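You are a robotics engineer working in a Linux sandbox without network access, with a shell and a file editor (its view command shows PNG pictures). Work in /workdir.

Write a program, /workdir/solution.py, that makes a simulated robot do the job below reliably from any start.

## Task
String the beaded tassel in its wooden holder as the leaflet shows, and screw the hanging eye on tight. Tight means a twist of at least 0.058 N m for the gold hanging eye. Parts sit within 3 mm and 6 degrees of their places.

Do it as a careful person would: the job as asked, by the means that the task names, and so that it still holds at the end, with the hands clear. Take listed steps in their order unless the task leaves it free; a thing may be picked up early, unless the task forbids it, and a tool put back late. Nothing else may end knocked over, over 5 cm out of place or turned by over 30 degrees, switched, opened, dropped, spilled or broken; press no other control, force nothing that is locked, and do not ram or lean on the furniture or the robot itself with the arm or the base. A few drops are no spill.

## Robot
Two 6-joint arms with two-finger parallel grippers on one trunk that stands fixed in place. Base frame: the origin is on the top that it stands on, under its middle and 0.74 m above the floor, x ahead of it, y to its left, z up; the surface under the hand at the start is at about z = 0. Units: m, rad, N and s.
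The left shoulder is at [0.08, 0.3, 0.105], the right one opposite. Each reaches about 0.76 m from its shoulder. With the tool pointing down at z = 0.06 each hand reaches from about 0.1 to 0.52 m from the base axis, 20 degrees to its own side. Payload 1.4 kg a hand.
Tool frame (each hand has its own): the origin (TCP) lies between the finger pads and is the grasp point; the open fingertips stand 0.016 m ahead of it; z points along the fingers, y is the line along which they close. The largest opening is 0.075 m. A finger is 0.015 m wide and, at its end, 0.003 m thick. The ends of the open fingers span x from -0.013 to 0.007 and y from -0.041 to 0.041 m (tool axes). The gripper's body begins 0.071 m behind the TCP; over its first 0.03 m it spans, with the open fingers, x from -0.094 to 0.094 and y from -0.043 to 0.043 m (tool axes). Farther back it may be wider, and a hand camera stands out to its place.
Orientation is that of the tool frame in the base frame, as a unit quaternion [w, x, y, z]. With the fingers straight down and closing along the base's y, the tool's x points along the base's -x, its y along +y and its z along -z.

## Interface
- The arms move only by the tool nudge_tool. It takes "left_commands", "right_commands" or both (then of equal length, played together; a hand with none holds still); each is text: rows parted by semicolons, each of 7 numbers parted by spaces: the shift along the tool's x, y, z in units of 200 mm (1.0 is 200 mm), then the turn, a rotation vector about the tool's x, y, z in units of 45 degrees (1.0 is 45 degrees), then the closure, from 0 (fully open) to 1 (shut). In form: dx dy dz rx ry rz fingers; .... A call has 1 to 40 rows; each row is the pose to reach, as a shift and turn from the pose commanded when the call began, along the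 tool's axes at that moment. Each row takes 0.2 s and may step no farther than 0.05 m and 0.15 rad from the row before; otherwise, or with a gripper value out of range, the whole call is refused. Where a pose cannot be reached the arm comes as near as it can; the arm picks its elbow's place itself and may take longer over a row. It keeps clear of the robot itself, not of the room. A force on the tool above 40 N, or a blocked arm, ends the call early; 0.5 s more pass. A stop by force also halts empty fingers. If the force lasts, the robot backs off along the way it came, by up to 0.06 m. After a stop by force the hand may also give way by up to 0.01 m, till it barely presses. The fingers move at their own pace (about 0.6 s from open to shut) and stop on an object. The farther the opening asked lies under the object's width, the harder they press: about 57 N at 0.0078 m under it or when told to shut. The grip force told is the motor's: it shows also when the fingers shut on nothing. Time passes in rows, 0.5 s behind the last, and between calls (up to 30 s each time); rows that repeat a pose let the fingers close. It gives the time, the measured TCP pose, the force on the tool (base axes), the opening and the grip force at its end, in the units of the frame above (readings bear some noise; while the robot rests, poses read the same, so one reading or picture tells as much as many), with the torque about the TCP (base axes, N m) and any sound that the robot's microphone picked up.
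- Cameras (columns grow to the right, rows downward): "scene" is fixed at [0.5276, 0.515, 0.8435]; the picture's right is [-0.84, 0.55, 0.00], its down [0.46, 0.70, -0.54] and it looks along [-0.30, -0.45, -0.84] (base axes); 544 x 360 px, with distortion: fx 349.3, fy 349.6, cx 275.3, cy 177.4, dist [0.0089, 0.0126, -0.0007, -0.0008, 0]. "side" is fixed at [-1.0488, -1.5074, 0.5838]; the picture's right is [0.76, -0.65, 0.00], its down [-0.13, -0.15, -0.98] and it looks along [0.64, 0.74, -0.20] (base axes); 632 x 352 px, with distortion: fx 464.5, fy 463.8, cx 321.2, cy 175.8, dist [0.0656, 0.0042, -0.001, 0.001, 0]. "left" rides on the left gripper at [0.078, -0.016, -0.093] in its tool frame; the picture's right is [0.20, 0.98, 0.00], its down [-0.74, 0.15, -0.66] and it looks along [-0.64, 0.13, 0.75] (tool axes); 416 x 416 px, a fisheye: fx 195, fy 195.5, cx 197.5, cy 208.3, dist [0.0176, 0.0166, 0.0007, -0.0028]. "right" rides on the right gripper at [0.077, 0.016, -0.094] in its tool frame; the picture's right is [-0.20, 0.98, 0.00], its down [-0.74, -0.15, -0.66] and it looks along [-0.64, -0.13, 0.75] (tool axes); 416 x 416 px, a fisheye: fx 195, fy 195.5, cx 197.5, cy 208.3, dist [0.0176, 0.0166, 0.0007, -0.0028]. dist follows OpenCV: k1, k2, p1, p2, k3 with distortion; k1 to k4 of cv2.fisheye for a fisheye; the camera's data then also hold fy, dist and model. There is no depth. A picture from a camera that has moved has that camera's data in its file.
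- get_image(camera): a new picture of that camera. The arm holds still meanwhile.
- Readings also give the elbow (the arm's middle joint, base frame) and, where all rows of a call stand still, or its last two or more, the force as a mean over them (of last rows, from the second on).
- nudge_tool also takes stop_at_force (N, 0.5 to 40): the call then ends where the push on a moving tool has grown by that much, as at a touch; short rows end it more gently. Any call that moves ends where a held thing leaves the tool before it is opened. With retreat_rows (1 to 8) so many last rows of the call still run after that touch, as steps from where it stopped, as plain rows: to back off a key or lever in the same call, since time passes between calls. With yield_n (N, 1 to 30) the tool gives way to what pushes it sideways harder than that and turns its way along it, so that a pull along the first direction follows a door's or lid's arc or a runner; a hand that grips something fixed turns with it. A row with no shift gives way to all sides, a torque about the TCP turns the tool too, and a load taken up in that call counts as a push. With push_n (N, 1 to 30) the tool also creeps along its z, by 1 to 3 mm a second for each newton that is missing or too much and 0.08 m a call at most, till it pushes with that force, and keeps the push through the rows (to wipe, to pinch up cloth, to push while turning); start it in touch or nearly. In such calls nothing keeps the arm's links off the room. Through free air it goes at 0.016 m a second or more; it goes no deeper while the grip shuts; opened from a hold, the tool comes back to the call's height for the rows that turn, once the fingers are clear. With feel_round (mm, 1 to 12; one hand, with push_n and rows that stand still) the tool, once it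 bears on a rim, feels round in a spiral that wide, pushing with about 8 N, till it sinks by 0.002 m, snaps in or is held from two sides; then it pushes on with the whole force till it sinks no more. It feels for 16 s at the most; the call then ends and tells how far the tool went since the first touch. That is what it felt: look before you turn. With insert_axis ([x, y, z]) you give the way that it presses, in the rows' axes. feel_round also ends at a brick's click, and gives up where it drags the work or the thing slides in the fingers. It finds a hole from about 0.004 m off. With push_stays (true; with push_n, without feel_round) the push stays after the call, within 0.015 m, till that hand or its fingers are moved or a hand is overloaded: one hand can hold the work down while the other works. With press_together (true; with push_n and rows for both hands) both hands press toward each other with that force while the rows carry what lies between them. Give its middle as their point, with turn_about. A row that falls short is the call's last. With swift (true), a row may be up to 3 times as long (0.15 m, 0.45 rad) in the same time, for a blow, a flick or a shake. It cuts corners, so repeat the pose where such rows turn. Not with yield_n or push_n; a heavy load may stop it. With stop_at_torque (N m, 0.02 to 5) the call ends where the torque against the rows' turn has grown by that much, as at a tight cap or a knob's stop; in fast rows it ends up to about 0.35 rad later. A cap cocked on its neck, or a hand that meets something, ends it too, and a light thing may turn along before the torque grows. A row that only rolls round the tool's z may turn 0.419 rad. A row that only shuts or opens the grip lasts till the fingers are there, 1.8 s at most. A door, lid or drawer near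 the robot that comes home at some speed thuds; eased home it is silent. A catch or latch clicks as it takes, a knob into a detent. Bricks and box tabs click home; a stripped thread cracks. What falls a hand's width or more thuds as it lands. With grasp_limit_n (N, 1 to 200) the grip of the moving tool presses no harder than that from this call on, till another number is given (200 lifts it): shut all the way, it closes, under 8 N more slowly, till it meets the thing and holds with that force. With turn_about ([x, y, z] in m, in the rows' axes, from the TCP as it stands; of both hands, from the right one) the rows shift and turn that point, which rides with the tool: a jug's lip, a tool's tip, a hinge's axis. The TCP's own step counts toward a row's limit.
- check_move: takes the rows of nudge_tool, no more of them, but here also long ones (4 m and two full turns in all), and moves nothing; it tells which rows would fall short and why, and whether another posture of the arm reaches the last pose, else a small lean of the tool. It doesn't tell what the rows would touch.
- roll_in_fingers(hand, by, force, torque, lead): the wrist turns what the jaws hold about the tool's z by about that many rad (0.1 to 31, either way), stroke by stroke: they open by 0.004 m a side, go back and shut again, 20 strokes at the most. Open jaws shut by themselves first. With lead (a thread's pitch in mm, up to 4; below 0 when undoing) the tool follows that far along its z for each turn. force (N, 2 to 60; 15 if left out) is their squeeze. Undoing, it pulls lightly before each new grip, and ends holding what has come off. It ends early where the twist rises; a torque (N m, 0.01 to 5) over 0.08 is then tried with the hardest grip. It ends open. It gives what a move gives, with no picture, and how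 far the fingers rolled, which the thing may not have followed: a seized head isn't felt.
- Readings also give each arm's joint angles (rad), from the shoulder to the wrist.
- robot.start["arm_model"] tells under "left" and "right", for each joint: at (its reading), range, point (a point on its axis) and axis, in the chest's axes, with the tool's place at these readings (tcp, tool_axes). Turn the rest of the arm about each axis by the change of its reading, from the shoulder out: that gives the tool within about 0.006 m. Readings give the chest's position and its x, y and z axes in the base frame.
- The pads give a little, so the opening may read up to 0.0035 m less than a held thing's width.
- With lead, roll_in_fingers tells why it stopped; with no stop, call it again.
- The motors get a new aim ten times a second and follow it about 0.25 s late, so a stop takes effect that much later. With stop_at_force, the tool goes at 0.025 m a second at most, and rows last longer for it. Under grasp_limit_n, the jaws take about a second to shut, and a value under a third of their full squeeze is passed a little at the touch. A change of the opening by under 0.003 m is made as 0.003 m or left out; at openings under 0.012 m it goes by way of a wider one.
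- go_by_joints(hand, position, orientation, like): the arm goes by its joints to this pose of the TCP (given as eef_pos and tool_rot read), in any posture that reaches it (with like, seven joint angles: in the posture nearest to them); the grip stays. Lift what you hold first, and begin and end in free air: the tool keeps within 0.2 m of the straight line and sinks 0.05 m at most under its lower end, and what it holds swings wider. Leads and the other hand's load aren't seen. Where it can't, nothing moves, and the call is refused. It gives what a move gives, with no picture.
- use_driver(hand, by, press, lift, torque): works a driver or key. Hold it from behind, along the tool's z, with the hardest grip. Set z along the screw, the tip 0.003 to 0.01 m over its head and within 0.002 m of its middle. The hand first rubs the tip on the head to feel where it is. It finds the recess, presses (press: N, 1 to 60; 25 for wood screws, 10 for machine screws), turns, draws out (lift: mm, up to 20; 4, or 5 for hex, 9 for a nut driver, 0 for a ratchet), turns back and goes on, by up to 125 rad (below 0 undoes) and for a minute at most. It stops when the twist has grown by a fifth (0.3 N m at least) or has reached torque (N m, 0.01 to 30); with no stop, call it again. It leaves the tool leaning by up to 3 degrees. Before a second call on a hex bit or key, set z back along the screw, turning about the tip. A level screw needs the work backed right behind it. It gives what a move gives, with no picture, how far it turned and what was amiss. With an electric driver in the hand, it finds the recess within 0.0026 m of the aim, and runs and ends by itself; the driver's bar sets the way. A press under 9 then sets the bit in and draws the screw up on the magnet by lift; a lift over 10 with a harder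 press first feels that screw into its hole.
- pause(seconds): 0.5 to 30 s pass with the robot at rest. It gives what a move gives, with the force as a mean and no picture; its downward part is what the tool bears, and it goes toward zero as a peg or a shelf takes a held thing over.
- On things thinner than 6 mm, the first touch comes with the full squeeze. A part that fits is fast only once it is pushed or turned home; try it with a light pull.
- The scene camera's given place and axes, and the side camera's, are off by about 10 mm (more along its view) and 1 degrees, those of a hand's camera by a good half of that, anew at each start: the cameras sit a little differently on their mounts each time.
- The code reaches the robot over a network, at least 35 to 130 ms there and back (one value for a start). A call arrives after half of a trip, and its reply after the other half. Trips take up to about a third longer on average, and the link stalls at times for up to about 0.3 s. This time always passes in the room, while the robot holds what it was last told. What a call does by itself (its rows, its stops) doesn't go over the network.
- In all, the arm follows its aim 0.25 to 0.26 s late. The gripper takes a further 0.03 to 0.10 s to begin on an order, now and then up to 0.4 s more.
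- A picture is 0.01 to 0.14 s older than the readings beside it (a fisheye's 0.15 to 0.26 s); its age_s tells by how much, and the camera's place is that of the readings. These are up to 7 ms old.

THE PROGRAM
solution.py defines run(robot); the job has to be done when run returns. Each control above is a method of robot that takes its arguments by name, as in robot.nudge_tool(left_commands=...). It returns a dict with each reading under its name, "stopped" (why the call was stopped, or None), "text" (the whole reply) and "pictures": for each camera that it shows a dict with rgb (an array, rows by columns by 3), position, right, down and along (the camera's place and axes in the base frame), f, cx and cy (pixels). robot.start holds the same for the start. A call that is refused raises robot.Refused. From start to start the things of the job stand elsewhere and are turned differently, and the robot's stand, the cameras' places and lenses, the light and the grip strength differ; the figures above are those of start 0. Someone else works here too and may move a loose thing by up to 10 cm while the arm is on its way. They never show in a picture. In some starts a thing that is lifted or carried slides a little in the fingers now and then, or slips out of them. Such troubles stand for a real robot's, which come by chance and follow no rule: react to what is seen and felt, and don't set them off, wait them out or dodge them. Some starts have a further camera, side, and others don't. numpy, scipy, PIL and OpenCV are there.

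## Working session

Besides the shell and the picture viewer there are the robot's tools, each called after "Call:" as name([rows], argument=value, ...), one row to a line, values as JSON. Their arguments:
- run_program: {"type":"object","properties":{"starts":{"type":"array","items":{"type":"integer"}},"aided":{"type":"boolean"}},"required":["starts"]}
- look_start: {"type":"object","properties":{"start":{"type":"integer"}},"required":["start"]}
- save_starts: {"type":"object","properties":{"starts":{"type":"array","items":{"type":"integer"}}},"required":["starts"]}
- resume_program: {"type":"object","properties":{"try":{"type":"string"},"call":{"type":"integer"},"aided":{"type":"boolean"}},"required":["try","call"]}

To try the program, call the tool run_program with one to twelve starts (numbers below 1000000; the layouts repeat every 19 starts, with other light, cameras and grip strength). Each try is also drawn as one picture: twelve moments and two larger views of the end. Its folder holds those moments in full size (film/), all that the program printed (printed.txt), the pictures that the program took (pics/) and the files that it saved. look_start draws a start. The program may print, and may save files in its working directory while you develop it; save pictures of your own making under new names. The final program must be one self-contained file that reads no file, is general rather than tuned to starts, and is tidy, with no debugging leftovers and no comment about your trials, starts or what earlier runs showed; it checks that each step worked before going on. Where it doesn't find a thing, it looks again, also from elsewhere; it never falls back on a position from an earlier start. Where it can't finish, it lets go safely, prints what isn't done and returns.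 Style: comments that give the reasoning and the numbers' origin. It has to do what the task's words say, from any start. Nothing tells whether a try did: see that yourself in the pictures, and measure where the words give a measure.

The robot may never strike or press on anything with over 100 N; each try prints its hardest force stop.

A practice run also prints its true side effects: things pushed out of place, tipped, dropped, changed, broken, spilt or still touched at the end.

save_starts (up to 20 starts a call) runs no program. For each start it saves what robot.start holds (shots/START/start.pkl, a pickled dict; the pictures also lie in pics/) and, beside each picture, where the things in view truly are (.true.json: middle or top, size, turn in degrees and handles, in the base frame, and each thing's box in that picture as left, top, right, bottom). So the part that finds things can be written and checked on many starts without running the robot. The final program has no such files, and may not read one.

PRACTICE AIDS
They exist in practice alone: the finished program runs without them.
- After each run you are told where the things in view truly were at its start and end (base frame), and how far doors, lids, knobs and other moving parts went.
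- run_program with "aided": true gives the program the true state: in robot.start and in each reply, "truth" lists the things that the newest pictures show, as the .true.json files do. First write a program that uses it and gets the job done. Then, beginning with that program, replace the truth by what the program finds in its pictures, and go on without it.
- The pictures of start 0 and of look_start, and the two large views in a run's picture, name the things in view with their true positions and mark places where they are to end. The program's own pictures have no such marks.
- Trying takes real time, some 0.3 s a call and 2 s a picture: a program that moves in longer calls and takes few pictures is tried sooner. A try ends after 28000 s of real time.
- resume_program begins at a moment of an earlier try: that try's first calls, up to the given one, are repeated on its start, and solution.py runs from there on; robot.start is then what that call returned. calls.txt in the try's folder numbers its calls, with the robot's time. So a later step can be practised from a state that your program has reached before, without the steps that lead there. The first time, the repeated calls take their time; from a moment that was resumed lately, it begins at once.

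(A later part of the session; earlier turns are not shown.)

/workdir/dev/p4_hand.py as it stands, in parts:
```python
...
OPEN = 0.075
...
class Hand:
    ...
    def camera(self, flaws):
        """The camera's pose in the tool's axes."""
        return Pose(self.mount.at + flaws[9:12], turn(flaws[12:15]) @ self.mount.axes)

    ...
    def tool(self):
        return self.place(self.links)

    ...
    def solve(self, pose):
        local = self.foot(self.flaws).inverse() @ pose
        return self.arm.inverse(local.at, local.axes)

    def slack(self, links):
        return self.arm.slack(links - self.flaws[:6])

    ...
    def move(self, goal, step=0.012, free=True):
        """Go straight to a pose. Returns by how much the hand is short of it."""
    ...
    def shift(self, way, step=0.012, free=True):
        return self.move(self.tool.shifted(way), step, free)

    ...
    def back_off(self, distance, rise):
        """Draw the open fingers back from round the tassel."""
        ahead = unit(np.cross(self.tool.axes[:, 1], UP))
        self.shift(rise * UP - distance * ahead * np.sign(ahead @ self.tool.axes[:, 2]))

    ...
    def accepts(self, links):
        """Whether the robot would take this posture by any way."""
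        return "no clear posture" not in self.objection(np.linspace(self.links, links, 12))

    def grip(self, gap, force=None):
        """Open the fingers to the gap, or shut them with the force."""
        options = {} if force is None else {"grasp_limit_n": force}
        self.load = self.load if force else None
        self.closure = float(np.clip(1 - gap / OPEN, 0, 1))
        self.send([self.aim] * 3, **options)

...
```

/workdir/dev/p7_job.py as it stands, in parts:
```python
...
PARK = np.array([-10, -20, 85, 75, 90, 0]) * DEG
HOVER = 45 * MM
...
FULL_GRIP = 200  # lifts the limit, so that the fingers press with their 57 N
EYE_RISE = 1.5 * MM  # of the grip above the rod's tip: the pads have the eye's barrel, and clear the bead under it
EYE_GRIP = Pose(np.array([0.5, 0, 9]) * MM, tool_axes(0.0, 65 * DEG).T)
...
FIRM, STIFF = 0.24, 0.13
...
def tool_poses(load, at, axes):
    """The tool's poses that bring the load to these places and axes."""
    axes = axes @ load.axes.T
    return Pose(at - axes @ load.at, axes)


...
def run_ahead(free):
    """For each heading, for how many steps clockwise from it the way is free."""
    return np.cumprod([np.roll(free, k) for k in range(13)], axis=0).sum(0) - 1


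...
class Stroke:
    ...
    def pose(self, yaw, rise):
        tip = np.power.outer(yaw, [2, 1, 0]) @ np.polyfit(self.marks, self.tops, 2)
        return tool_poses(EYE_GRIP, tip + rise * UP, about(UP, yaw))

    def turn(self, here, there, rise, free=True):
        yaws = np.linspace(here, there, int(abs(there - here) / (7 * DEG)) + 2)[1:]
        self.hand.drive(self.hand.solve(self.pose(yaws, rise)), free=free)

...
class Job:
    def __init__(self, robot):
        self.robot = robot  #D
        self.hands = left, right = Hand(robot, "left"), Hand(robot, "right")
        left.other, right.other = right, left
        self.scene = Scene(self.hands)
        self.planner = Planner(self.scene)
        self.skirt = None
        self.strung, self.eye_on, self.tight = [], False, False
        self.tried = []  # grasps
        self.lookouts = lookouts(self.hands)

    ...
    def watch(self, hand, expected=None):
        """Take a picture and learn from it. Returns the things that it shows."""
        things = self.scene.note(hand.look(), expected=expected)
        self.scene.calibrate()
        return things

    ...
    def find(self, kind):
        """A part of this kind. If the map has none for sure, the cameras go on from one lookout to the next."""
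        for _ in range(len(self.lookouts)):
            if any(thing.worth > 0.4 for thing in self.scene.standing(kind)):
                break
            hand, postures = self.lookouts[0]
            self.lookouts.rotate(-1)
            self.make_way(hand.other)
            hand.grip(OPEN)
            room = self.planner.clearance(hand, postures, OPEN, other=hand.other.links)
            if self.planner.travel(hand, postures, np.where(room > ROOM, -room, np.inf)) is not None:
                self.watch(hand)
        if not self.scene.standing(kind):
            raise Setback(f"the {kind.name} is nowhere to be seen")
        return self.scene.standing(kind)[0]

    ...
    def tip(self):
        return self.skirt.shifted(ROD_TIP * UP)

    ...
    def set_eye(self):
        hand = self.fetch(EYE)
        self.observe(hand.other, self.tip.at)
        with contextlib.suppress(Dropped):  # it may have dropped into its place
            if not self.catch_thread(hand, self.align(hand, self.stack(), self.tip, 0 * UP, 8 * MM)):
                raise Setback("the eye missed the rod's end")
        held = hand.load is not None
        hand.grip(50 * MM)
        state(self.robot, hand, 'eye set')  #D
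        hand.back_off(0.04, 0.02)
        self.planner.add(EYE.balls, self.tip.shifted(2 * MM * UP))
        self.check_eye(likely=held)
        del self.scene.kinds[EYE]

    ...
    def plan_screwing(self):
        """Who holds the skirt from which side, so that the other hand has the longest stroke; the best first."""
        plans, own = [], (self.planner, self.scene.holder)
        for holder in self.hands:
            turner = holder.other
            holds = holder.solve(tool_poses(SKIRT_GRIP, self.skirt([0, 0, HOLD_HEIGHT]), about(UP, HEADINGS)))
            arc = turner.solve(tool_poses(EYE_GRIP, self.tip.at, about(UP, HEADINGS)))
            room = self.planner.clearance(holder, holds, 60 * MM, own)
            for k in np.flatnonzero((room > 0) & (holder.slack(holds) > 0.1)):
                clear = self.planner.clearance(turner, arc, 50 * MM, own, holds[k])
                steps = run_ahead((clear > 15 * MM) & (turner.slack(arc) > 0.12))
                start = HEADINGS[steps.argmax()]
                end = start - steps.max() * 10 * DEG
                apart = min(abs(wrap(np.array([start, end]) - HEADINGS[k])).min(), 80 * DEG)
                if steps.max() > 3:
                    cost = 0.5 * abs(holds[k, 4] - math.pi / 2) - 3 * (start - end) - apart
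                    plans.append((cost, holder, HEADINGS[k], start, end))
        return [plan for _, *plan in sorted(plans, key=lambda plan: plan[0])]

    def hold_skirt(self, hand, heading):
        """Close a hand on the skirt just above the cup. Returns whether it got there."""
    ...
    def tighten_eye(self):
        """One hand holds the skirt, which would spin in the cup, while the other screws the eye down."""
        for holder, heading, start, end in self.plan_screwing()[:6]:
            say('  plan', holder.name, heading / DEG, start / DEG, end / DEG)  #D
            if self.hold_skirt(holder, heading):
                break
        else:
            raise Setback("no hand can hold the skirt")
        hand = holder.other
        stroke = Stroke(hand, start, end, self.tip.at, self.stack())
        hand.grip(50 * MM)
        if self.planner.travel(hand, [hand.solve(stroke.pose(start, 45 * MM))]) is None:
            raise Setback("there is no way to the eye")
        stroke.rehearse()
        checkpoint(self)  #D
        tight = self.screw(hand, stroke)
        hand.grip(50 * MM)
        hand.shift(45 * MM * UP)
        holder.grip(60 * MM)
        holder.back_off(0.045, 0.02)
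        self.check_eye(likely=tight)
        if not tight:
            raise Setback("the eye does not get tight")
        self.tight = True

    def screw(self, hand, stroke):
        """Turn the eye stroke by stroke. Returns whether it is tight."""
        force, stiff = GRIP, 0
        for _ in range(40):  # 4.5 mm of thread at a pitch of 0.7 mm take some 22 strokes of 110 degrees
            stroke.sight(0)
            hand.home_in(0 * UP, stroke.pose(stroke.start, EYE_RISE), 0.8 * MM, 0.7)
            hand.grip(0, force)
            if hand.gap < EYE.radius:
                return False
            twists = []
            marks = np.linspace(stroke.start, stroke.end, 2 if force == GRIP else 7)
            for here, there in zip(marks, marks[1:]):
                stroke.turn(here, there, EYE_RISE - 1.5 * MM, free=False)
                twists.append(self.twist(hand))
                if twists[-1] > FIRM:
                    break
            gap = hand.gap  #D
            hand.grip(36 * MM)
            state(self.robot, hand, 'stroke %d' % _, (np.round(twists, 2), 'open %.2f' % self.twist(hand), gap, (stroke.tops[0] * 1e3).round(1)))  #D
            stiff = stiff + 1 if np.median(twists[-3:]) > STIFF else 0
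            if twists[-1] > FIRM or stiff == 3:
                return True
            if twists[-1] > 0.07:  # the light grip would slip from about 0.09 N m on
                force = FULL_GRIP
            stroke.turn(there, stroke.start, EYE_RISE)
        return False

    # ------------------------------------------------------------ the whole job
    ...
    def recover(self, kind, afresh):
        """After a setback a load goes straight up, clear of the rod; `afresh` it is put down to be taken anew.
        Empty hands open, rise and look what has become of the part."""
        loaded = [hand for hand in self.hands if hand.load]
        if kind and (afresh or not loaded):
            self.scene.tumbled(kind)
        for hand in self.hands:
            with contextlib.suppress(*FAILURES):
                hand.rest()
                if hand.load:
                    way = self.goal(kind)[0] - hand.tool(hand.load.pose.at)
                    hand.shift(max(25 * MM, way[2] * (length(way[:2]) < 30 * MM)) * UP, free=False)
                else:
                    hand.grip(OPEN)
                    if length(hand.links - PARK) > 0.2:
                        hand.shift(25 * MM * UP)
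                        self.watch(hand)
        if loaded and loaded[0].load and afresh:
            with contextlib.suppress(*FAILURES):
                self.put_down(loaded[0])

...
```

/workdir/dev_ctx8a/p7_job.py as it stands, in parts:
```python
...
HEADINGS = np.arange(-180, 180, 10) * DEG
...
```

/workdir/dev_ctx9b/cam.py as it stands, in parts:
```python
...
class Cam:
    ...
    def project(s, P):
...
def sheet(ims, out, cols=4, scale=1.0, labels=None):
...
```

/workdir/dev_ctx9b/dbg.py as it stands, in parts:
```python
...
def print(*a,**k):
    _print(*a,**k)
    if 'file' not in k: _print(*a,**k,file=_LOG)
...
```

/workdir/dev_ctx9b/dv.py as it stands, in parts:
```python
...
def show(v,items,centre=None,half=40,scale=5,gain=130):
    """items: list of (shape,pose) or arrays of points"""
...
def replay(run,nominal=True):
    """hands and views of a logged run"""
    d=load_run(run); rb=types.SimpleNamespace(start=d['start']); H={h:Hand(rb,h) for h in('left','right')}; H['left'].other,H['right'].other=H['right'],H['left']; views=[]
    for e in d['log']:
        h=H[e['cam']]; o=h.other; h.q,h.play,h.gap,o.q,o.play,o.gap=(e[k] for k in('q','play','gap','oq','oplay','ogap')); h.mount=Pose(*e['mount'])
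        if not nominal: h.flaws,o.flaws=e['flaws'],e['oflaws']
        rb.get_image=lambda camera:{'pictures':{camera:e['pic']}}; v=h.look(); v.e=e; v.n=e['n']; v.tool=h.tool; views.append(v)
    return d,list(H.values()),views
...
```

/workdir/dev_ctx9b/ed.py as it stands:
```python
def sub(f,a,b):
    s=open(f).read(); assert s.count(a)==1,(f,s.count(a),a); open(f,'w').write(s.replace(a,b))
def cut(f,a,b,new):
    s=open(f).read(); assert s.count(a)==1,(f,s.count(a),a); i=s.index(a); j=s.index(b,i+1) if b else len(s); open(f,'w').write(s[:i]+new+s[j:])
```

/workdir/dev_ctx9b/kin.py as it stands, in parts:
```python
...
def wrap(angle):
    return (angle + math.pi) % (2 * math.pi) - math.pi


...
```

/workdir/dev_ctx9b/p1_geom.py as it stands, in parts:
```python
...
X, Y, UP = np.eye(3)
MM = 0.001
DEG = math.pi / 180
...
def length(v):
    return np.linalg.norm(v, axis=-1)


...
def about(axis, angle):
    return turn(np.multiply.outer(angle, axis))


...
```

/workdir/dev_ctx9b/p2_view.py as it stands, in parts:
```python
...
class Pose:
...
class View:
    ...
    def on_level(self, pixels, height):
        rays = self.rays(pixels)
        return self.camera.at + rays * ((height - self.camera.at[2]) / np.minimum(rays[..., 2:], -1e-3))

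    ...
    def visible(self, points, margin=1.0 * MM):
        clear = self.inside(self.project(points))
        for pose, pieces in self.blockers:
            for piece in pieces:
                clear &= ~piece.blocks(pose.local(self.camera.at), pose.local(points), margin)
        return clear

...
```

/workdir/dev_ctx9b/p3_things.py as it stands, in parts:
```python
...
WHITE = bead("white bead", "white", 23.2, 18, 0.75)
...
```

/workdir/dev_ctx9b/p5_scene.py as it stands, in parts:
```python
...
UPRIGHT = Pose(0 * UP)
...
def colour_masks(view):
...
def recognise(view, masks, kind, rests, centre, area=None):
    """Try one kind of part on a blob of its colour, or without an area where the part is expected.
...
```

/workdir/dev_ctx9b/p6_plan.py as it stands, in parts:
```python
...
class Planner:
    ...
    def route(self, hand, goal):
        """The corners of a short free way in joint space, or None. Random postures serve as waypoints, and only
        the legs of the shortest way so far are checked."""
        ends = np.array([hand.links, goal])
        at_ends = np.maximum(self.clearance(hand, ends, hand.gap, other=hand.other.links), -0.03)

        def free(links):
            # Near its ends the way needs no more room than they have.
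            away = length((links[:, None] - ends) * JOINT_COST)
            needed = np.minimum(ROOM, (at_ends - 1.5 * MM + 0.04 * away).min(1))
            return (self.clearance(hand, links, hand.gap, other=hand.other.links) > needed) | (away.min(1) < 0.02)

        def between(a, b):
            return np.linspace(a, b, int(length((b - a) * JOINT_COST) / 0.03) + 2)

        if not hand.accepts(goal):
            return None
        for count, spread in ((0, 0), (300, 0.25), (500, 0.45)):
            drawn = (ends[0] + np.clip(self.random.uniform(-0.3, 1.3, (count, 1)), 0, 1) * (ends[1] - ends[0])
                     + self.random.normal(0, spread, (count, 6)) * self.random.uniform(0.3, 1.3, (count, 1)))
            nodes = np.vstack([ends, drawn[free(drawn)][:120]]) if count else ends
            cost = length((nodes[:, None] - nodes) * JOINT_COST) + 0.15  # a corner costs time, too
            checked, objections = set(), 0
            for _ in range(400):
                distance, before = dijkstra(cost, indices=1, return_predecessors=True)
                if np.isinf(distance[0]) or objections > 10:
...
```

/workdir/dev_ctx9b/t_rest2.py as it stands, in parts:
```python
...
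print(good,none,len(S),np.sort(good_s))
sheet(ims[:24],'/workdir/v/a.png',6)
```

```bash
cd /workdir/dev; cat > /tmp/e.py <<'EOF'
from ed import *
f = 'p7_job.py'
sub(f, '''            arc = turner.solve(tool_poses(EYE_GRIP, self.tip.at, about(UP, HEADINGS)))
''', '''            arc, above = (turner.solve(tool_poses(EYE_GRIP, self.tip.at + rise * UP, about(UP, HEADINGS)))
                          for rise in (0, HOVER))
''')
sub(f, '''                steps = run_ahead((clear > 15 * MM) & (turner.slack(arc) > 0.12))
''', '''                steps = run_ahead((clear > 15 * MM) & (turner.slack(arc) > 0.12))
                steps *= turner.slack(above) > 0.08  # the hand comes and goes by way of the stroke's start
''')
sub(f, '''                    cost = 0.5 * abs(holds[k, 4] - math.pi / 2) - 3 * (start - end) - apart
''', '''                    tried = sum(hand is holder and abs(wrap(side - HEADINGS[k])) < 25 * DEG for hand, side in self.holds)
                    cost = 0.5 * abs(holds[k, 4] - math.pi / 2) - 3 * (start - end) - apart + tried
''')
sub(f, '''            if self.hold_skirt(holder, heading):
''', '''            self.holds.append((holder, heading))
            if self.hold_skirt(holder, heading):
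''')
sub(f, '''        self.tried = []  # grasps
''', '''        self.tried, self.holds = [], []  # the grasps and the holds on the skirt that have had their turn
''')
sub(f, '''stroke.pose(start, 45 * MM))]) is None:''', '''stroke.pose(start, HOVER))]) is None:''')
sub(f, '''        hand.grip(50 * MM)
        hand.shift(45 * MM * UP)
''', '''        hand.grip(50 * MM)
        hand.move(stroke.pose(start, HOVER))
''')
sub(f, '''            stiff = stiff + 1 if np.median(twists[-3:]) > STIFF else 0
''', '''            stroke.turn(there, stroke.start, EYE_RISE)
            stiff = stiff + 1 if np.median(twists[-3:]) > STIFF else 0
''')
sub(f, '''                force = FULL_GRIP
            stroke.turn(there, stroke.start, EYE_RISE)
''', '''                force = FULL_GRIP
''')
sub(f, '''                    hand.grip(OPEN)
                    if length(hand.links - PARK) > 0.2:
                        hand.shift(25 * MM * UP)
                        self.watch(hand)
''', '''                    hand.grip(OPEN)
                    forked = self.skirt is not None and length((hand.tool.at - self.skirt.at)[:2]) < 40 * MM
                    if length(hand.links - PARK) > 0.2:
                        hand.back_off(0.05 * forked, 0.025)
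                        self.watch(hand)
''')
sub(f, '''Empty hands open, rise and look what has become of the part.''', '''Empty hands open, get clear and look what has become of the part.''')
f = 'p6_plan.py'
sub(f, '''        ends = np.array([hand.links, goal])
        at_ends''', '''        if np.isnan(goal).any() or not hand.accepts(goal):
            return None
        ends = np.array([hand.links, goal])
        at_ends''')
sub(f, '''        if not hand.accepts(goal):
            return None
        for count''', '''        for count''')
EOF
PYTHONPATH=.:$PYTHONPATH python3 /tmp/e.py; cat p5_scene.py; cat dbg.py | head -120
```

```text
# ---------------------------------------------------------------- what stands where

TIP_POINTS = np.array([[0, 39, 16], [0, -39, 16]]) * MM  # of the open fingers
# The ways in which a part may rest. One that lies has its axis along the base's x. So has an inverted one,
# once it is tipped up by 90 degrees about its own x.
UPRIGHT = Pose(0 * UP)
LYING = Pose(0 * UP, np.column_stack([Y, UP, X]))
INVERTED = Pose(0 * UP, np.column_stack([-Y, -X, -UP]))


def resting(pose):
    return LYING if pose.lying else UPRIGHT if pose.axes[2, 2] > 0 else INVERTED


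def table_axes(heading, rest):
    return about(UP, heading) @ rest.axes


@dataclass(eq=False)
class Sighting:
    view: View
    kind: Kind
    pose: Pose  # in the camera's axes, so that it gains from every later calibration
    worth: float
    floor: float = 0.0  # the height of what the part rests on

    def on_table(self):
        """The pose where the line of sight meets the part's height: better than its apparent size tells."""
        pose, eye = self.view.camera @ self.pose, self.view.camera.at
        at = eye + (pose.at - eye) * (self.floor + self.kind.rise(pose.lying) - eye[2]) / (pose.at[2] - eye[2])
        return Pose(at, table_axes(bearing(pose.axes[:, 2 if pose.lying else 0]), resting(pose)))


@dataclass(eq=False)
class Thing:
    kind: Kind
    pose: Pose
    gone: bool = False  # taken or moved: its old place still serves the calibration
    sightings: list = field(default_factory=list)

    @property
    def worth(self):
        return sum(sighting.worth for sighting in self.sightings)


def colour_masks(view):
    image = cv2.GaussianBlur(view.image, (0, 0), 0.7)
    light = image.mean(-1)
    warm, yellow = ((image[..., k] - image[..., k + 1]) / (3 * light + 0.15) for k in (0, 1))
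    grey = (abs(warm) < 0.06) & (abs(yellow) < 0.06)
    # Each bound lies about halfway between that colour's values and the nearest other's.
    return {"gold": (yellow > 0.09) & (warm > 0) & (warm < 0.75 * yellow), "red": warm > 0.25,
            "green": (warm < -0.08) & (yellow > 0.06), "white": grey & (light > 1.25), "black": grey & (light < 0.5),
            "wood": (yellow > 0.05) & (warm > 0.8 * yellow) & (warm < 0.25), "table": grey & (abs(light - 0.9) < 0.4)}


def guesses(view, kind, centre, rest):
    """Poses from which to fit a part that rests so, with its blob at this pixel."""
    lying = rest.lying
    at = view.on_level(centre, kind.rise(lying))
    if length(at - view.camera.at) > 0.6:
        return []
    step = 22.5 if kind is SKIRT else 45
    yaws = np.arange(0, 360 if lying else 180 if kind in (HOLDER, EYE) else 1, step) * DEG
    offset = 0.35 * EYE_RING if kind is EYE else 0 * UP  # from the origin to the middle of the blob
    return [Pose(at - axes @ offset, axes) for axes in about(UP, yaws) @ rest.axes]


def bore_shows(view, kind, pose):
    """1 if a bead's dark bore is where this pose puts it, -1 if it is not, and 0 if neither end faces the camera."""
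    facing = pose.axes[:, 2] @ unit(view.camera.at - pose.at)
    rings = pose(np.sign(facing) * kind.height * UP + np.multiply.outer([1.3 * MM, 5.5 * MM], level(HEADINGS[::4])))
    bore, face = view.sample(view.image, view.project(rings)).mean(-1)
    shade = bore.min() / np.median(face)  # under 0.6 in a bore, part of which may glint, and about 1 elsewhere
    return np.clip((0.75 - shade) / 0.1, -1, 1) * (abs(facing) > 0.45 and view.visible(rings[0]).all())


def recognise(view, masks, kind, rests, centre, area=None):
    """Try one kind of part on a blob of its colour, or without an area where the part is expected.
    Where the picture leaves it open how the part rests, the first of the `rests` is taken."""
    fits = []
    for guess in itertools.chain(*(guesses(view, kind, centre, rest) for rest in rests)):
        body = guess(np.concatenate([piece.points for piece in kind.shape if piece.tint == kind.tint]))
        full = cv2.contourArea(cv2.convexHull(np.float32(view.project(body))))
        if area and not (0.2 if kind is WHITE else 0.35) < area / max(full, 1) < 1.6:  # white is grey in its shade
            continue
        reach, distance = float(np.clip(round(0.25 * math.sqrt(full)), 3, 12)), length(guess.at - view.camera.at)
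        tilt = np.array([3, 3, 20] if guess.lying else [1.5, 1.5, 20] if kind in (HOLDER, EYE) else [1.5] * 3) * DEG
        fit = view.fit(kind.shape, guess, 0.08 * distance, tilt, (reach, (reach + 2) // 2, 2, 2))
        # By its apparent size it has to be about as far off as the table is.
        score = fit.support - 1.5 * abs(math.log(length(fit.pose.at - view.camera.at) / distance))
        if kind is EYE:  # its outline is much the same either way round, but the ring has a hole
            barrel, hole = view.sample(view.image, view.project(fit.pose([0 * UP, 1.1 * EYE_RING]))) @ TINTS["gold"]
            score *= hole < barrel
        if fit.seen > 0.6 and score > 0.55:
            # A bead's outline is much the same however it rests, but its bore tells.
            bore = kind in BEADS and bore_shows(view, kind, fit.pose)
            fits.append((score + 0.2 * bore + 0.08 * (resting(guess) is rests[0]), score, fit, full))
    if not fits:
        return None
    _, score, fit, full = max(fits, key=lambda entry: entry[0])
    # A real part has the table round it, or the holder; its likeness on the leaflet has paper.
    ground = masks["table"] if kind in (HOLDER, SKIRT) else masks["table"] | masks["wood"]
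    points, normals, tints = view.outline(kind.shape, fit.pose)
    points, normals = fit.pose(points[tints == kind.tint]), normals[tints == kind.tint]
    around = (view.project(points) + 3.5 * normals)[view.visible(points, 4 * MM)]
    if len(around) < 6 or view.sample(np.float32(ground), around).mean() < 0.4:
        return None
    worth = (score - 0.5) * 2 * fit.seen * min(1, math.sqrt(full) / 25)
    return Sighting(view, kind, view.camera.inverse() @ fit.pose, worth)


def detect(view, kinds, bench):
    """The parts between the bench's corners in a picture. `kinds` tells of each the ways in which it may rest."""
    masks, found = colour_masks(view), []
    for tint in sorted({kind.tint for kind in kinds}):
        _, _, stats, centres = cv2.connectedComponentsWithStats(np.uint8(masks[tint]))
        for area, centre in zip(stats[1:, cv2.CC_STAT_AREA], centres[1:]):
            spot = view.on_level(centre, 10 * MM)
            if area > 20 and ((bench[0] < spot[:2]) & (spot[:2] < bench[1])).all() and view.visible(spot[None])[0]:
                tries = [recognise(view, masks, kind, kinds[kind], centre, area) for kind in kinds if kind.tint == tint]
                found += sorted(filter(None, tries), key=lambda sighting: sighting.worth)[-1:]
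    return found


class Scene:
    """The map of the table. The same sightings calibrate the arms, whose readings are some degrees off."""

    def __init__(self, hands):
        self.hands, self.views, self.things, self.tips = hands, [], [], {}
        self.kinds = {kind: [LYING if kind is EYE else UPRIGHT] for kind in KINDS}  # those still on the table
        self.holder = self.leaflet = None
        self.bench = np.array([[-0.05, -0.45], [0.62, 0.53]])  # till the holder is found: what the survey covers

    def find_fingertips(self, view):
        hand = view.hand
        tool, view.blockers = view.camera @ hand.camera(hand.flaws).inverse(), view.blockers[1:]
        fit = view.fit(fingertips(hand.gap), tool, 6 * MM, 0.6 * DEG, (14, 8, 4, 2, 2))
        view.blockers.insert(0, (fit.pose, gripper(round(hand.gap / MM))))
        if fit.support > 0.7:
            self.tips.setdefault(hand, []).append(view.camera.local(fit.pose(TIP_POINTS)))

    def tumbled(self, kind):
        """From now on a part of this kind may turn up in any way that it can rest."""
        self.kinds[kind] = [UPRIGHT, LYING] + [INVERTED] * (kind is CAP)
        if kind is EYE:  # its ring stops it from rolling only at 65 degrees
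            self.kinds[kind] += [LYING @ Pose(0 * UP, about(UP, roll * DEG)) for roll in (-45, 45)]

    def note(self, view, gate=12 * MM, expected=None):
        """Enter what a picture shows, and return those things."""
        self.views.append(view)
        kinds = dict(self.kinds)
        if expected:
            kinds[expected.kind] = sorted(kinds[expected.kind], key=lambda rest: rest is not resting(expected.pose))
        things = [self.enter(sighting, gate) for sighting in detect(view, kinds, self.bench)
                  if not self.leaflet or self.leaflet.distance(sighting.on_table().at) > 0]
        if expected and expected not in things:  # in the gripper's shadow its colour may not stand out
            kind = expected.kind
            sighting = recognise(view, colour_masks(view), kind, kinds[kind], view.project(expected.pose.at))
            things += [self.enter(sighting, gate)] if sighting else []
        return things

    def enter(self, sighting, gate):
        if len(self.kinds[sighting.kind]) > 1:  # it has tumbled, and may have landed on the holder's plate
            spot = replace(sighting, floor=PLATE).on_table().at * (1, 1, 0) + PLATE / 2 * UP
            sighting.floor = PLATE * (HOLDER.shape[0].distance(self.holder.pose.local(spot)) < 0)
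        pose = sighting.on_table()
        gate += 0.02 * length(sighting.pose.at)
        same = [thing for thing in self.standing(sighting.kind) if length(thing.pose.at - pose.at) < gate]
        if not same:
            same = [Thing(sighting.kind, pose)]
            self.things.append(same[0])
        same[0].sightings.append(sighting)
        return same[0]

    def regroup(self, gate):
        sightings = [sighting for thing in self.things for sighting in thing.sightings]
        self.things = []
        for sighting in sorted(sightings, key=lambda sighting: -sighting.worth):
            self.enter(sighting, gate)

    def standing(self, kind):
        """What may be parts of this kind, the surest first."""
        return sorted((thing for thing in self.things if thing.kind is kind and not thing.gone),
                      key=lambda thing: -thing.worth)

    def cameras(self, hand, views, flaws):
        q, play = np.array([view.q for view in views]), np.array([view.play for view in views])
        tool, mount = hand.place(q - play + hand.bend(q, flaws), flaws), hand.camera(flaws)
        return tool.at + tool.axes @ mount.at, tool.axes @ mount.axes

    def calibrate(self, rounds=2):
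        """Adjust both arms' flaws and the things' places till all lines of sight agree."""
        things = [thing for thing in self.things if len(thing.sightings) > 1]
        each = len(USUAL_FLAWS)
        count = 2 * each + 2 * len(things)
        for _ in range(rounds):
            knowledge, pull = np.eye(count), np.zeros(count)  # in units of FLAW_SPREAD, and of m for the places
            for number, hand in enumerate(self.hands):
                own = slice(each * number, each * (number + 1))
                pull[own] = (USUAL_FLAWS - hand.flaws) / FLAW_SPREAD
                rates, misses = self.misses(hand, things, own, count)
                weight = np.repeat(1 / (1 + (misses ** 2).sum(1) / 6), 3)
                knowledge += rates.T * weight @ rates
                pull -= rates.T * weight @ misses.ravel()
            step = np.linalg.solve(knowledge, pull)
            for hand, change in zip(self.hands, step[:2 * each].reshape(2, -1)):
                hand.flaws = hand.flaws + change * FLAW_SPREAD
            for thing, change in zip(things, step[2 * each:].reshape(-1, 2)):
                thing.pose = thing.pose.shifted([*change, 0])
        for hand in self.hands:
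            views = [view for view in self.views if view.hand is hand]
            for view, at, axes in zip(views, *self.cameras(hand, views, hand.flaws)) if views else ():
                view.camera = Pose(at, axes)

    def misses(self, hand, things, own, count):
        """By how many standard deviations one hand's sightings miss their things, and the derivatives of that."""
        pairs = [(k, sighting) for k, thing in enumerate(things) for sighting in thing.sightings
                 if sighting.view.hand is hand]
        tips = np.median(self.tips.get(hand) or [hand.mount.local(TIP_POINTS)], axis=0)
        which = np.array([k for k, _ in pairs], int)
        places = np.array([thing.pose.at for thing in things]).reshape(-1, 3)[which]
        seen = np.array([sighting.pose.at for _, sighting in pairs]).reshape(-1, 3)
        distance, sight = length(seen)[:, None], unit(seen)
        across = np.hypot(0.5 * MM, 0.002 * distance)  # the gears' play, and 0.4 px

        def miss(flaws, shift):
            fingers = (hand.camera(flaws).local(TIP_POINTS) - tips) / (0.3 * MM)
            if not pairs:
                return fingers
            at, axes = self.cameras(hand, [sighting.view for _, sighting in pairs], flaws)
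            local = apply(np.swapaxes(axes, 1, 2), places + shift - at)
            size = np.log(length(local)[:, None] / distance) / 0.08  # the apparent size tells little
            return np.vstack([(unit(local) - sight) * distance / across + sight * size, fingers])

        base = miss(hand.flaws, 0)
        rates = np.zeros(base.shape + (count,))
        changes = [miss(hand.flaws + 1e-3 * step, 0) - base for step in np.diag(FLAW_SPREAD)]
        rates[..., own] = np.stack(changes, -1) / 1e-3
        for axis, step in enumerate((X, Y)):
            columns = count - 2 * (len(things) - which) + axis
            rates[np.arange(len(pairs)), :, columns] = (miss(hand.flaws, 1e-5 * step) - base)[:-2] / 1e-5
        return rates.reshape(-1, count), base

    def find_leaflet(self):
        """Find the 0.42 m long foot of the bright card on a plan of the table, and put a wedge there."""
        cell = 5 * MM
        plan = np.stack(np.meshgrid(np.arange(0.2, 0.9, cell), np.arange(-0.7, 0.8, cell), [0.0], indexing="ij"), -1)
        spots = plan.reshape(-1, 3)
        total, count = np.zeros(len(spots)), np.full(len(spots), 0.5)
        for view in self.views:
            clear = view.visible(spots)
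            light = view.sample(view.image.min(-1), view.project(plan[:, :, 0])).ravel()
            total += clear * np.clip(light - 1, 0, 0.4)
            count += clear
        bright = np.float32(total / count).reshape(plan.shape[:2])
        best = -1.0, None
        for yaw in np.arange(-40, 41, 2) * DEG:
            behind, along, _ = np.moveaxis(np.insert(np.mgrid[-50:51, -50:51].transpose(1, 2, 0), 2, 0, -1) * cell
                                           @ about(UP, yaw), -1, 0)
            near = (abs(behind) < 0.02) & (abs(along) < 0.21)
            match = cv2.filter2D(bright, -1, np.float32(near * np.sign(behind)) / near.sum())
            if match.max() > best[0]:
                best = match.max(), Pose(spots[match.argmax()], about(UP, yaw))
        self.leaflet = Piece(best[1](block((0, 0, 190, -215, 215), (265, 70, 190, -215, 215)).points))


import pickle as _pk
np.set_printoptions(precision=2,suppress=True,linewidth=190)
class Rec:
    """Records pictures and replies of a development run."""
    def __init__(s,robot): s.r=robot; s.start=robot.start; s.Refused=robot.Refused; s.log=[]; s.moves=[]; s.last=robot.start; s.truth=robot.start.get('truth'); s.n=0; s.tag=''
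    def __getattr__(s,name):
        def call(**kw):
            r=getattr(s.r,name)(**kw); s.n+=1
            if r.get('truth'): s.truth=r['truth']+[t for t in s.truth or [] if t['name'] not in [u['name'] for u in r['truth']]]
            if name=='get_image' and kw['camera']=='scene': pass
            elif name=='get_image': s.log.append(dict(n=s.n,tag=s.tag,cam=kw['camera'],pic=r['pictures'][kw['camera']],truth=r.get('truth'),read={k:v for k,v in s.last.items() if k not in('pictures','truth','text')}))
            elif 'time' in r:
                s.last=r; s.moves.append(dict(n=s.n,name=name,**{k:v for k,v in r.items() if k not in('pictures','truth','text')}))
                if r.get('stopped'): print('   [%d] STOP'%s.n,r['stopped'][:200])
                for line in r['text'].split('\n'):
                    if 'sound' in line.lower() or 'hear' in line.lower(): print('   [%d]'%s.n,line[:200])
            return r
        return call
    def true(s,name,near=None):
        T=[t for t in s.truth if name in t['name']]
        if near is not None: T.sort(key=lambda t:np.linalg.norm(np.array(t['centre'])-near))
        return T[0] if T else None
    def save(s,**kw): _pk.dump(dict(log=s.log,moves=s.moves,drives=DRIVES,start=s.start,**kw),open('log.pkl','wb'))
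_look=Hand.look
def _logged_look(self):
    v=_look(self); e=self.robot.log[-1]; e.update(q=self.q,play=self.play,gap=self.gap,oq=self.other.q,oplay=self.other.play,ogap=self.other.gap,flaws=self.flaws,oflaws=self.other.flaws,mount=(self.mount.at,self.mount.axes)); v.n=self.robot.n; return v
Hand.look=_logged_look
def report(robot,scene):
    T=robot.start.get('truth') or []
    for th in scene.things:
        if th.gone: continue
        c=[t for t in T if t['name']==th.kind.name]; off=th.pose([0,0,0.0095]) if th.kind is EYE else th.pose.at
        say('  %-17s n=%d w=%.1f'%(th.kind.name,len(th.sightings),th.worth),th.pose.at[:2]*1e3,min(((off-t['centre'])[:2]*1e3 for t in c),key=length) if c else '')
def tr(robot,kind,near):
    t=robot.true(kind.name,near) if robot.truth else None
    return t and 'TRUE %s tilt %s yaw %s'%(t['centre'],t['tilt'],t['yaw'])
def say(*a,**k): print(*a,**k,file=_LOG); _LOG.flush()
_LOG=open('log.txt','w')
_print=print
def print(*a,**k):
    _print(*a,**k)
    if 'file' not in k: _print(*a,**k,file=_LOG)
def _rebuild(name): return object.__new__(globals()[name])
class _P(_pk.Pickler):
    def persistent_id(s,o):
        if isinstance(o,Kind): return ('kind',o.name)
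        if isinstance(o,Rec): return ('robot','')
        if isinstance(o,type) and globals().get(o.__name__) is o and o.__name__ in('Job','Hand','Scene','Planner','Thing','Sighting','Pose','View','Piece','Kinematics','Load','Stroke','Grasp'): return ('class',o.__name__)
        if isinstance(o,np.ndarray) and o.ndim==3 and o.shape[0]>300: return ('none','')
def checkpoint(job):
    with open('state_%d.pkl'%(job.robot.n+job.robot.base),'wb') as f: _P(f).dump(job)
    say('CHECKPOINT',job.robot.n+job.robot.base,'t=%.0f'%job.robot.last['time'])
def restore(robot,path):
    class U(_pk.Unpickler):
        def persistent_load(s,p): return {'kind':lambda:next(k for k in KINDS if k.name==p[1]),'robot':lambda:robot,'class':lambda:globals()[p[1]],'none':lambda:None}[p[0]]()
    robot.base=int(path.split('_')[-1][:-4]); return U(open(path,'rb')).load()
Rec.base=0
_drive=Hand.drive; _send=Hand.send
def _logged_drive(self,path,free=True):
    e=dict(n=self.robot.n,hand=self.name,q0=self.q,l0=self.links,path=np.array(path),extra=self.extra_lead.copy(),free=free,load=self.load and self.load.kind.name)
    _drive(self,path,free); e.update(q1=self.q,l1=self.links,aim=self.arm.inverse(self.aim.at,self.aim.axes),w=self.weight(self.q)); DRIVES.append(e)
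Hand.drive=_logged_drive; DRIVES=[]
_objection=Hand.objection; _SEEN={}
def _logged_objection(self,path):
    import re
    t=_objection(self,path)
    if t:
        key=re.sub(r'[\d.,\- ]+','',t); _SEEN[key]=_SEEN.get(key,0)+1
        if _SEEN[key]<2: say('    [%d] OBJECTION'%self.robot.n,t.replace('\n',' | ')[:300])
    return t
Hand.objection=_logged_objection
```

```bash
cd /workdir/dev; cat dv.py; ls; cat dev.sh mkfinal.sh; grep -n "not seen\|white" ../runs/060_start122/log.txt | head -40
```

```text
import glob,json,pickle,os,sys
for _f in sorted(glob.glob('/workdir/dev/p[0-9]_*.py')): exec(compile(open(_f).read(),_f,'exec'))
from cam import sheet,crop,plot
from PIL import Image
from scipy.optimize import least_squares
np.set_printoptions(precision=2,suppress=True,linewidth=190)
def pic(path):
    path=path[:-4] if path.endswith('.png') else path
    d=json.load(open(path+'.json')); d['rgb']=np.array(Image.open(path+'.png').convert('RGB')); return d
def show(v,items,centre=None,half=40,scale=5,gain=130):
    """items: list of (shape,pose) or arrays of points"""
    im=(np.clip(v.image*gain/255,0,1)**0.8*255).astype(np.uint8)
    if centre is None: centre=v.project(items[0][1].at)
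    elif len(centre)==3: centre=v.project(np.array(centre))
    out=crop(im,centre[0],centre[1],half,scale); cols=[(0,255,255),(255,0,255),(0,255,0),(255,128,0)]
    for k,it in enumerate(items):
        if isinstance(it,tuple):
            sh=[Piece(p.points,p.tint or 'black',p.cut) for p in it[0]]
            P=it[1](v.outline(sh,it[1])[0])
        else: P=np.atleast_2d(it)
        if not len(P): continue
        vis=v.visible(P)
        for u,ok in zip((v.project(P)-centre+half)*scale-0.5,vis):
            if abs(u).max()<5000: cv2.circle(out,tuple(np.round(u*4).astype(int)),4 if ok else 0,cols[k%4] if ok else (255,255,0),-1,cv2.LINE_AA,2)
    return out
def load_run(run):
    d=pickle.load(open(sorted(glob.glob(f'/workdir/runs/{run}*/log.pkl'),key=len)[0],'rb')); return d
import types,time
def replay(run,nominal=True):
    """hands and views of a logged run"""
    d=load_run(run); rb=types.SimpleNamespace(start=d['start']); H={h:Hand(rb,h) for h in('left','right')}; H['left'].other,H['right'].other=H['right'],H['left']; views=[]
    for e in d['log']:
        h=H[e['cam']]; o=h.other; h.q,h.play,h.gap,o.q,o.play,o.gap=(e[k] for k in('q','play','gap','oq','oplay','ogap')); h.mount=Pose(*e['mount'])
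        if not nominal: h.flaws,o.flaws=e['flaws'],e['oflaws']
        rb.get_image=lambda camera:{'pictures':{camera:e['pic']}}; v=h.look(); v.e=e; v.n=e['n']; v.tool=h.tool; views.append(v)
    return d,list(H.values()),views
def report(T,scene):
    for th in scene.things:
        if th.gone: continue
        c=[t for t in T if t['name']==th.kind.name]; off=th.pose([0,0,0.009]) if th.kind is EYE else th.pose.at
        e=min(((off-t['centre'])[:2]*1e3 for t in c),key=length) if c else th.pose.at[:2]*1e3
        print('  %s n%d w%.1f %s'%(th.kind.name.split()[-1 if 'bead' not in th.kind.name else 0],len(th.sightings),th.worth,np.round(e,1)),end=';')
    print()
def load_state(path):
    path=glob.glob('/workdir/runs/'+path.replace('/','*/state_')+'.pkl')[0]
    class U(pickle.Unpickler):
        def persistent_load(s,p): return {'kind':lambda:next(k for k in KINDS if k.name==p[1]),'robot':lambda:None,'class':lambda:globals()[p[1]],'none':lambda:None}[p[0]]()
    return U(open(path,'rb')).load()
say=print
base0.py
cam.py
dbg.py
dev.sh
dv.py
e1.py
e10.py
e11.py
e2.py
e3.py
e4.py
e5.py
e6.py
e7.py
e8.py
e9.py
ed.py
ex.py
insp.pkl
kin.py
lg.sh
mk.sh
mkfinal.sh
obs_005_start10.pkl
obs_005_start29.pkl
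obs_005_start48.pkl
p1_geom.py
p2_view.py
p3_things.py
p4_hand.py
p5_scene.py
p6_plan.py
p7_job.py
rest.pkl
shapefit.py
t_a.py
t_b.py
t_c.py
t_cal.py
t_col.py
t_d.py
t_e.py
t_f.py
t_fing.py
t_g.py
t_h.py
t_holder.py
t_i.py
t_insp.py
t_j.py
t_k.py
t_k2.py
t_keys.py
t_kin.py
t_kp.py
t_mk.py
t_obs.py
t_pose.py
t_rest.py
t_rest2.py
t_survey.py
t_x.py
vis0.py
#!/bin/bash
# dev build; optional arg: state file (TRY/state_N.pkl)
cd /workdir/dev; echo "RESUME='$1'" > /tmp/res.py; ./mk.sh p[1-7]_*.py dbg.py ex.py /tmp/res.py ${2:-e8.py}
#!/bin/bash
# final build: the parts without their debugging lines
cd /workdir/dev; python3 - <<'PY'
import glob,re,ast,collections
parts=[''.join(l for l in open(f) if '#D' not in l).strip('\n') for f in sorted(glob.glob('p[1-7]_*.py'))]
text='\n\n\n'.join(parts)+'\n'
open('/workdir/solution.py','w').write(text); tree=ast.parse(text)
print(len(text.splitlines()),'lines',len(text),'chars')
for k,l in enumerate(text.splitlines(),1):
    if len(l)>120 or l!=l.rstrip(): print('LONG',k,l.strip()[:90])
words=collections.Counter(re.findall(r'\w+',text))
for n in ast.walk(tree):
    if isinstance(n,(ast.FunctionDef,ast.ClassDef)) and words[n.name]<2 and n.name[0]!='_' and n.name!='run': print('UNUSED',n.name)
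    if isinstance(n,ast.Name) and isinstance(n.ctx,ast.Store) and words[n.id]<2: print('UNUSED',n.id)
    if isinstance(n,ast.FunctionDef):
        loads={m.id for m in ast.walk(n) if isinstance(m,ast.Name) and isinstance(m.ctx,ast.Load)}
        for m in ast.walk(n):
            name=m.id if isinstance(m,ast.Name) and isinstance(m.ctx,ast.Store) else m.arg if isinstance(m,ast.arg) else None
            if name and name not in loads and name not in('_','self'): print('UNUSED LOCAL',n.name,name)
import builtins
defined={n.name for n in ast.walk(tree) if isinstance(n,(ast.FunctionDef,ast.ClassDef))}|{n.id for n in ast.walk(tree) if isinstance(n,ast.Name) and isinstance(n.ctx,ast.Store)}|{n.arg for n in ast.walk(tree) if isinstance(n,ast.arg)}|{(a.asname or a.name) for n in ast.walk(tree) if isinstance(n,(ast.Import,ast.ImportFrom)) for a in n.names}|{n.name for n in ast.walk(tree) if isinstance(n,ast.ExceptHandler)}|set(dir(builtins))
print('UNDEFINED',{n.id for n in ast.walk(tree) if isinstance(n,ast.Name)}-defined)
PY
123:white bead right cost 1.09 heading 130 lean 40 [ 94.02 179.93   9.  ]   
124:  not seen 0.8602717885872562
125:white bead left cost 0.47 heading 0 lean 20 [224.84  35.39   9.  ]   
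126:  not seen 0.41893166554456407
127:white bead right cost 1.28 heading 150 lean 40 [ 93.3  179.03   9.  ]   
129:white bead right cost 1.34 heading 140 lean 45 [ 93.33 178.48   9.  ]   
130:  not seen 0.9239851540033948
131:white bead right cost 1.53 heading 160 lean 45 [ 92.34 178.65   9.  ]   
133:white bead left cost 2.87 heading -80 lean -25 [ 92.7  177.85   9.  ]   
160:   inspect [482] l white_bead 0.80/1.00 last 0.83/1.00 bare 0.00 [1.13 2.21 2.45] [0.43 0.32] TRUE [0.318, 0.15, 0.174] tilt 0 yaw -132.0
161:   inspect [483] r white_bead 0.86/1.00 last 0.71/1.00 bare 0.15 [-3.19  1.27  1.68] [-0.4   0.81] TRUE [0.318, 0.15, 0.174] tilt 0 yaw -132.0
186:  not seen 2.6837912921619758
```

```bash
cd /workdir/dev; sed -n 118,140p ../runs/060_start122/log.txt; sed -n 182,192p ../runs/060_start122/log.txt; cat > t_x.py <<'EOF'
from dv import *
d,H,views=replay('060_start122',nominal=False)
P=np.array([0.093,0.179,0.009])
ims=[]
for v in views:
    if 330<v.n<480 and length(v.camera.at-P)<0.22:
        u=v.project(P)
        print(v.n,v.hand.name,u,length(v.camera.at-P),v.visible(P[None]))
        ims.append(show(v,[],centre=P,half=60,scale=3))
sheet(ims[:8],4) if True else 0
EOF
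grep -n "def sheet" -A8 cam.py; python3 t_x.py
```

```text
CHECKPOINT 286 t=371
    [290] OBJECTION left hand would fall short: row 12 (row 12: the arm would meet the robot's body; short by 0.018 m and 0.0 rad; no clear posture reaches the last pose from here; it does with the tool turned by [0.279, 0.454, -0.035] rad about the base axes)
    [292] OBJECTION left hand would fall short: row 12 (row 12: the arm would meet the robot's body; short by 0.024 m and 0.14 rad; no clear posture reaches the last pose from here)
    [297] OBJECTION right hand would fall short: row 12 (row 12: the arm would meet the robot's body; short by 0.045 m and 0.105 rad; no clear posture reaches the last pose from here)
    [305] OBJECTION right hand would fall short: row 12 (row 12: the arm would meet the robot's body; short by 0.027 m and 0.07 rad; no clear posture reaches the last pose from here; it does with the tool turned by [-0.052, 0.175, 0.175] rad about the base axes)
white bead right cost 1.09 heading 130 lean 40 [ 94.02 179.93   9.  ]   
  not seen 0.8602717885872562
white bead left cost 0.47 heading 0 lean 20 [224.84  35.39   9.  ]   
  not seen 0.41893166554456407
white bead right cost 1.28 heading 150 lean 40 [ 93.3  179.03   9.  ]   
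  crowded
white bead right cost 1.34 heading 140 lean 45 [ 93.33 178.48   9.  ]   
  not seen 0.9239851540033948
white bead right cost 1.53 heading 160 lean 45 [ 92.34 178.65   9.  ]   
  crowded
white bead left cost 2.87 heading -80 lean -25 [ 92.7  177.85   9.  ]   
  seen-map [0.21 0.13 0.  ] miss [ 0.48 -0.49  0.29] [-0.2 -2.4  0.9] gap 22.1
   load [440] 0.70/0.63 [-0.29  0.15  1.55] gap 0.0 TRUE [0.106, 0.179, 0.053] tilt 1 yaw -51.0 expected [ 93.83 177.87  53.46]
   load [444] 0.95/0.64 [0.1  0.57 2.47] gap 0.0 TRUE [0.316, 0.148, 0.228] tilt 1 yaw -132.0 expected [304.5  150.46 227.88]
    [449] l load 0.90/0.66 [-1.61 -0.66  7.36] fixed 1.00/0.94 [307.06 150.96 205.  ] d [  2.08  -0.51 -16.68]
    fingers 0.67/1.00 [-1.44 -0.91  0.77]    [450] r load 0.85/0.42 [-3.33  0.39  8.2 ] fixed 0.92/1.00 [303.24 153.81 205.78] d [  0.78   4.97 -15.19]
   way [  1.67  -0.1  -15.31] slid [-0.33 -0.42 -0.13] TRUE [0.317, 0.148, 0.228] tilt 1 yaw -132.0
    [456] l load 0.90/0.66 [-1.33 -0.74  7.13] fixed 1.00/0.78 [307.34 150.85 204.81] d [ 1.07 -0.3  -8.22]
  seen-map [-0.38  0.25  0.  ] miss [0.21 0.52 0.78] [ 1.5 -1.6  0.8] gap 18.4
   load [540] 0.96/0.66 [ 0.88 -1.37 -1.48] gap 0.0 TRUE [0.272, 0.049, 0.054] tilt 90 yaw 19.0 expected [262.78  41.8   54.47]
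  relay [0.2  0.02 0.01] 100.0 0.3556591912658351
gold hanging eye left cost 0.57 heading -147 lean -10 [316.93  14.86   9.3 ] lying  
  not seen 2.6837912921619758
gold hanging eye right cost 0.20 heading 100 lean -10 [200.   20.    9.3] lying  
  seen-map [ 0.37 -0.31  0.  ] miss [ 0.17 -0.44 -2.12] [1.1 2.6 3.3] gap 18.4
   load [570] 1.00/0.38 [ 0.44 -1.78  3.09] gap 0.0 TRUE [0.213, 0.029, 0.054] tilt 90 yaw 2.0 expected [203.1   18.29  53.32]
   load [574] 1.00/0.41 [-1.66 -3.27 -2.03] gap 0.0 TRUE [0.318, 0.147, 0.23] tilt 2 yaw -62.0 expected [307.64 150.08 221.95]
    [579] r load 0.88/0.41 [ 1.19 -0.15  7.65] fixed 0.88/0.76 [308.3  151.94 205.82] d [ 1.22  5.69 -8.3 ]
    fingers 1.00/1.00 [-0.66 -0.74 -1.31]    [580] l load 0.50/0.48 [0.2  0.39 9.52] fixed 0.87/1.00 [305.43 148.84 203.55] d [-1.63  1.42 -9.91]
38:def sheet(ims, out, cols=4, scale=1.0, labels=None):
39-    ims = [np.array(Image.open(i).convert('RGB')) if isinstance(i, str) else i for i in ims]
40-    ims = [cv2.resize(np.ascontiguousarray(i), None, fx=scale, fy=scale, interpolation=cv2.INTER_CUBIC if scale > 1 else cv2.INTER_AREA) for i in ims]
41-    h = max(i.shape[0] for i in ims); w = max(i.shape[1] for i in ims); cols=min(cols,len(ims))
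42-    W = np.zeros((h * ((len(ims) + cols - 1) // cols), w * cols, 3), np.uint8)
43-    for k, i in enumerate(ims):
44-        if i.ndim==2: i=np.repeat(i[...,None],3,2)
45-        y, x = h * (k // cols), w * (k % cols); W[y:y + i.shape[0], x:x + i.shape[1]] = i
46-        if labels: cv2.putText(W, str(labels[k]), (x + 2, y + 12), 0, 0.42, (255, 255, 0), 1, cv2.LINE_AA)
363 right [194.   139.35] 0.14671850691392144 [ True]
375 right [186.48 149.68] 0.1442895981376219 [ True]
419 right [196.46 134.27] 0.14901726691650716 [ True]
433 left [194.73 185.69] 0.16942642387950926 [ True]
440 left [192.52 185.74] 0.16684545100966897 [ True]Traceback (most recent call last):
    format = EXTENSION[ext]
             ~~~~~~~~~^^^^^
KeyError: ''

The above exception was the direct cause of the following exception:

Traceback (most recent call last):
  File "/workdir/dev/t_x.py", line 10, in <module>
    sheet(ims[:8],4) if True else 0
    ~~~~~^^^^^^^^^^^
  File "/workdir/dev/cam.py", line 47, in sheet
    Image.fromarray(W).save(out)
    ~~~~~~~~~~~~~~~~~~~~~~~^^^^^
ValueError: unknown file extension: 
```

```bash
cd /workdir/dev; cat > t_x.py <<'EOF'
from dv import *
d,H,views=replay('060_start122',nominal=False)
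P=np.array([0.093,0.179,0.009])
ims=[];lab=[]
for v in views:
    if 286<v.n<440 and length(v.camera.at-P)<0.19:
        ims.append(show(v,[],centre=P,half=40,scale=4)); lab.append(v.n)
        m=colour_masks(v)
        s=recognise(v,m,WHITE,[UPRIGHT],v.project(P))
        at=v.on_level(v.project(P),WHITE.rise(False))
        fit=v.fit(WHITE.shape,Pose(at),0.08*length(at-v.camera.at),np.array([1.5]*3)*DEG,(6,4,2,2))
        print(v.n,v.hand.name,s and s.worth,fit.support,fit.seen,length(fit.pose.at-v.camera.at)/length(at-v.camera.at))
        ims.append(show(v,[(WHITE.shape,fit.pose)],centre=P,half=40,scale=4)); lab.append(v.n)
sheet(ims,'/workdir/v/a.png',4,labels=lab)
EOF
python3 t_x.py
```

```text
316 right None 0.5471698113207547 1.0 0.963573384315214
363 right 0.32064154253162824 0.6923076923076923 1.0 0.9788180415179977
375 right None 0.4716981132075472 1.0 0.9643442357716081
419 right 0.24045054612096584 0.66 1.0 0.9735532906368498
433 left 0.679716260171416 0.8837209302325582 1.0 0.9803230950041716
```

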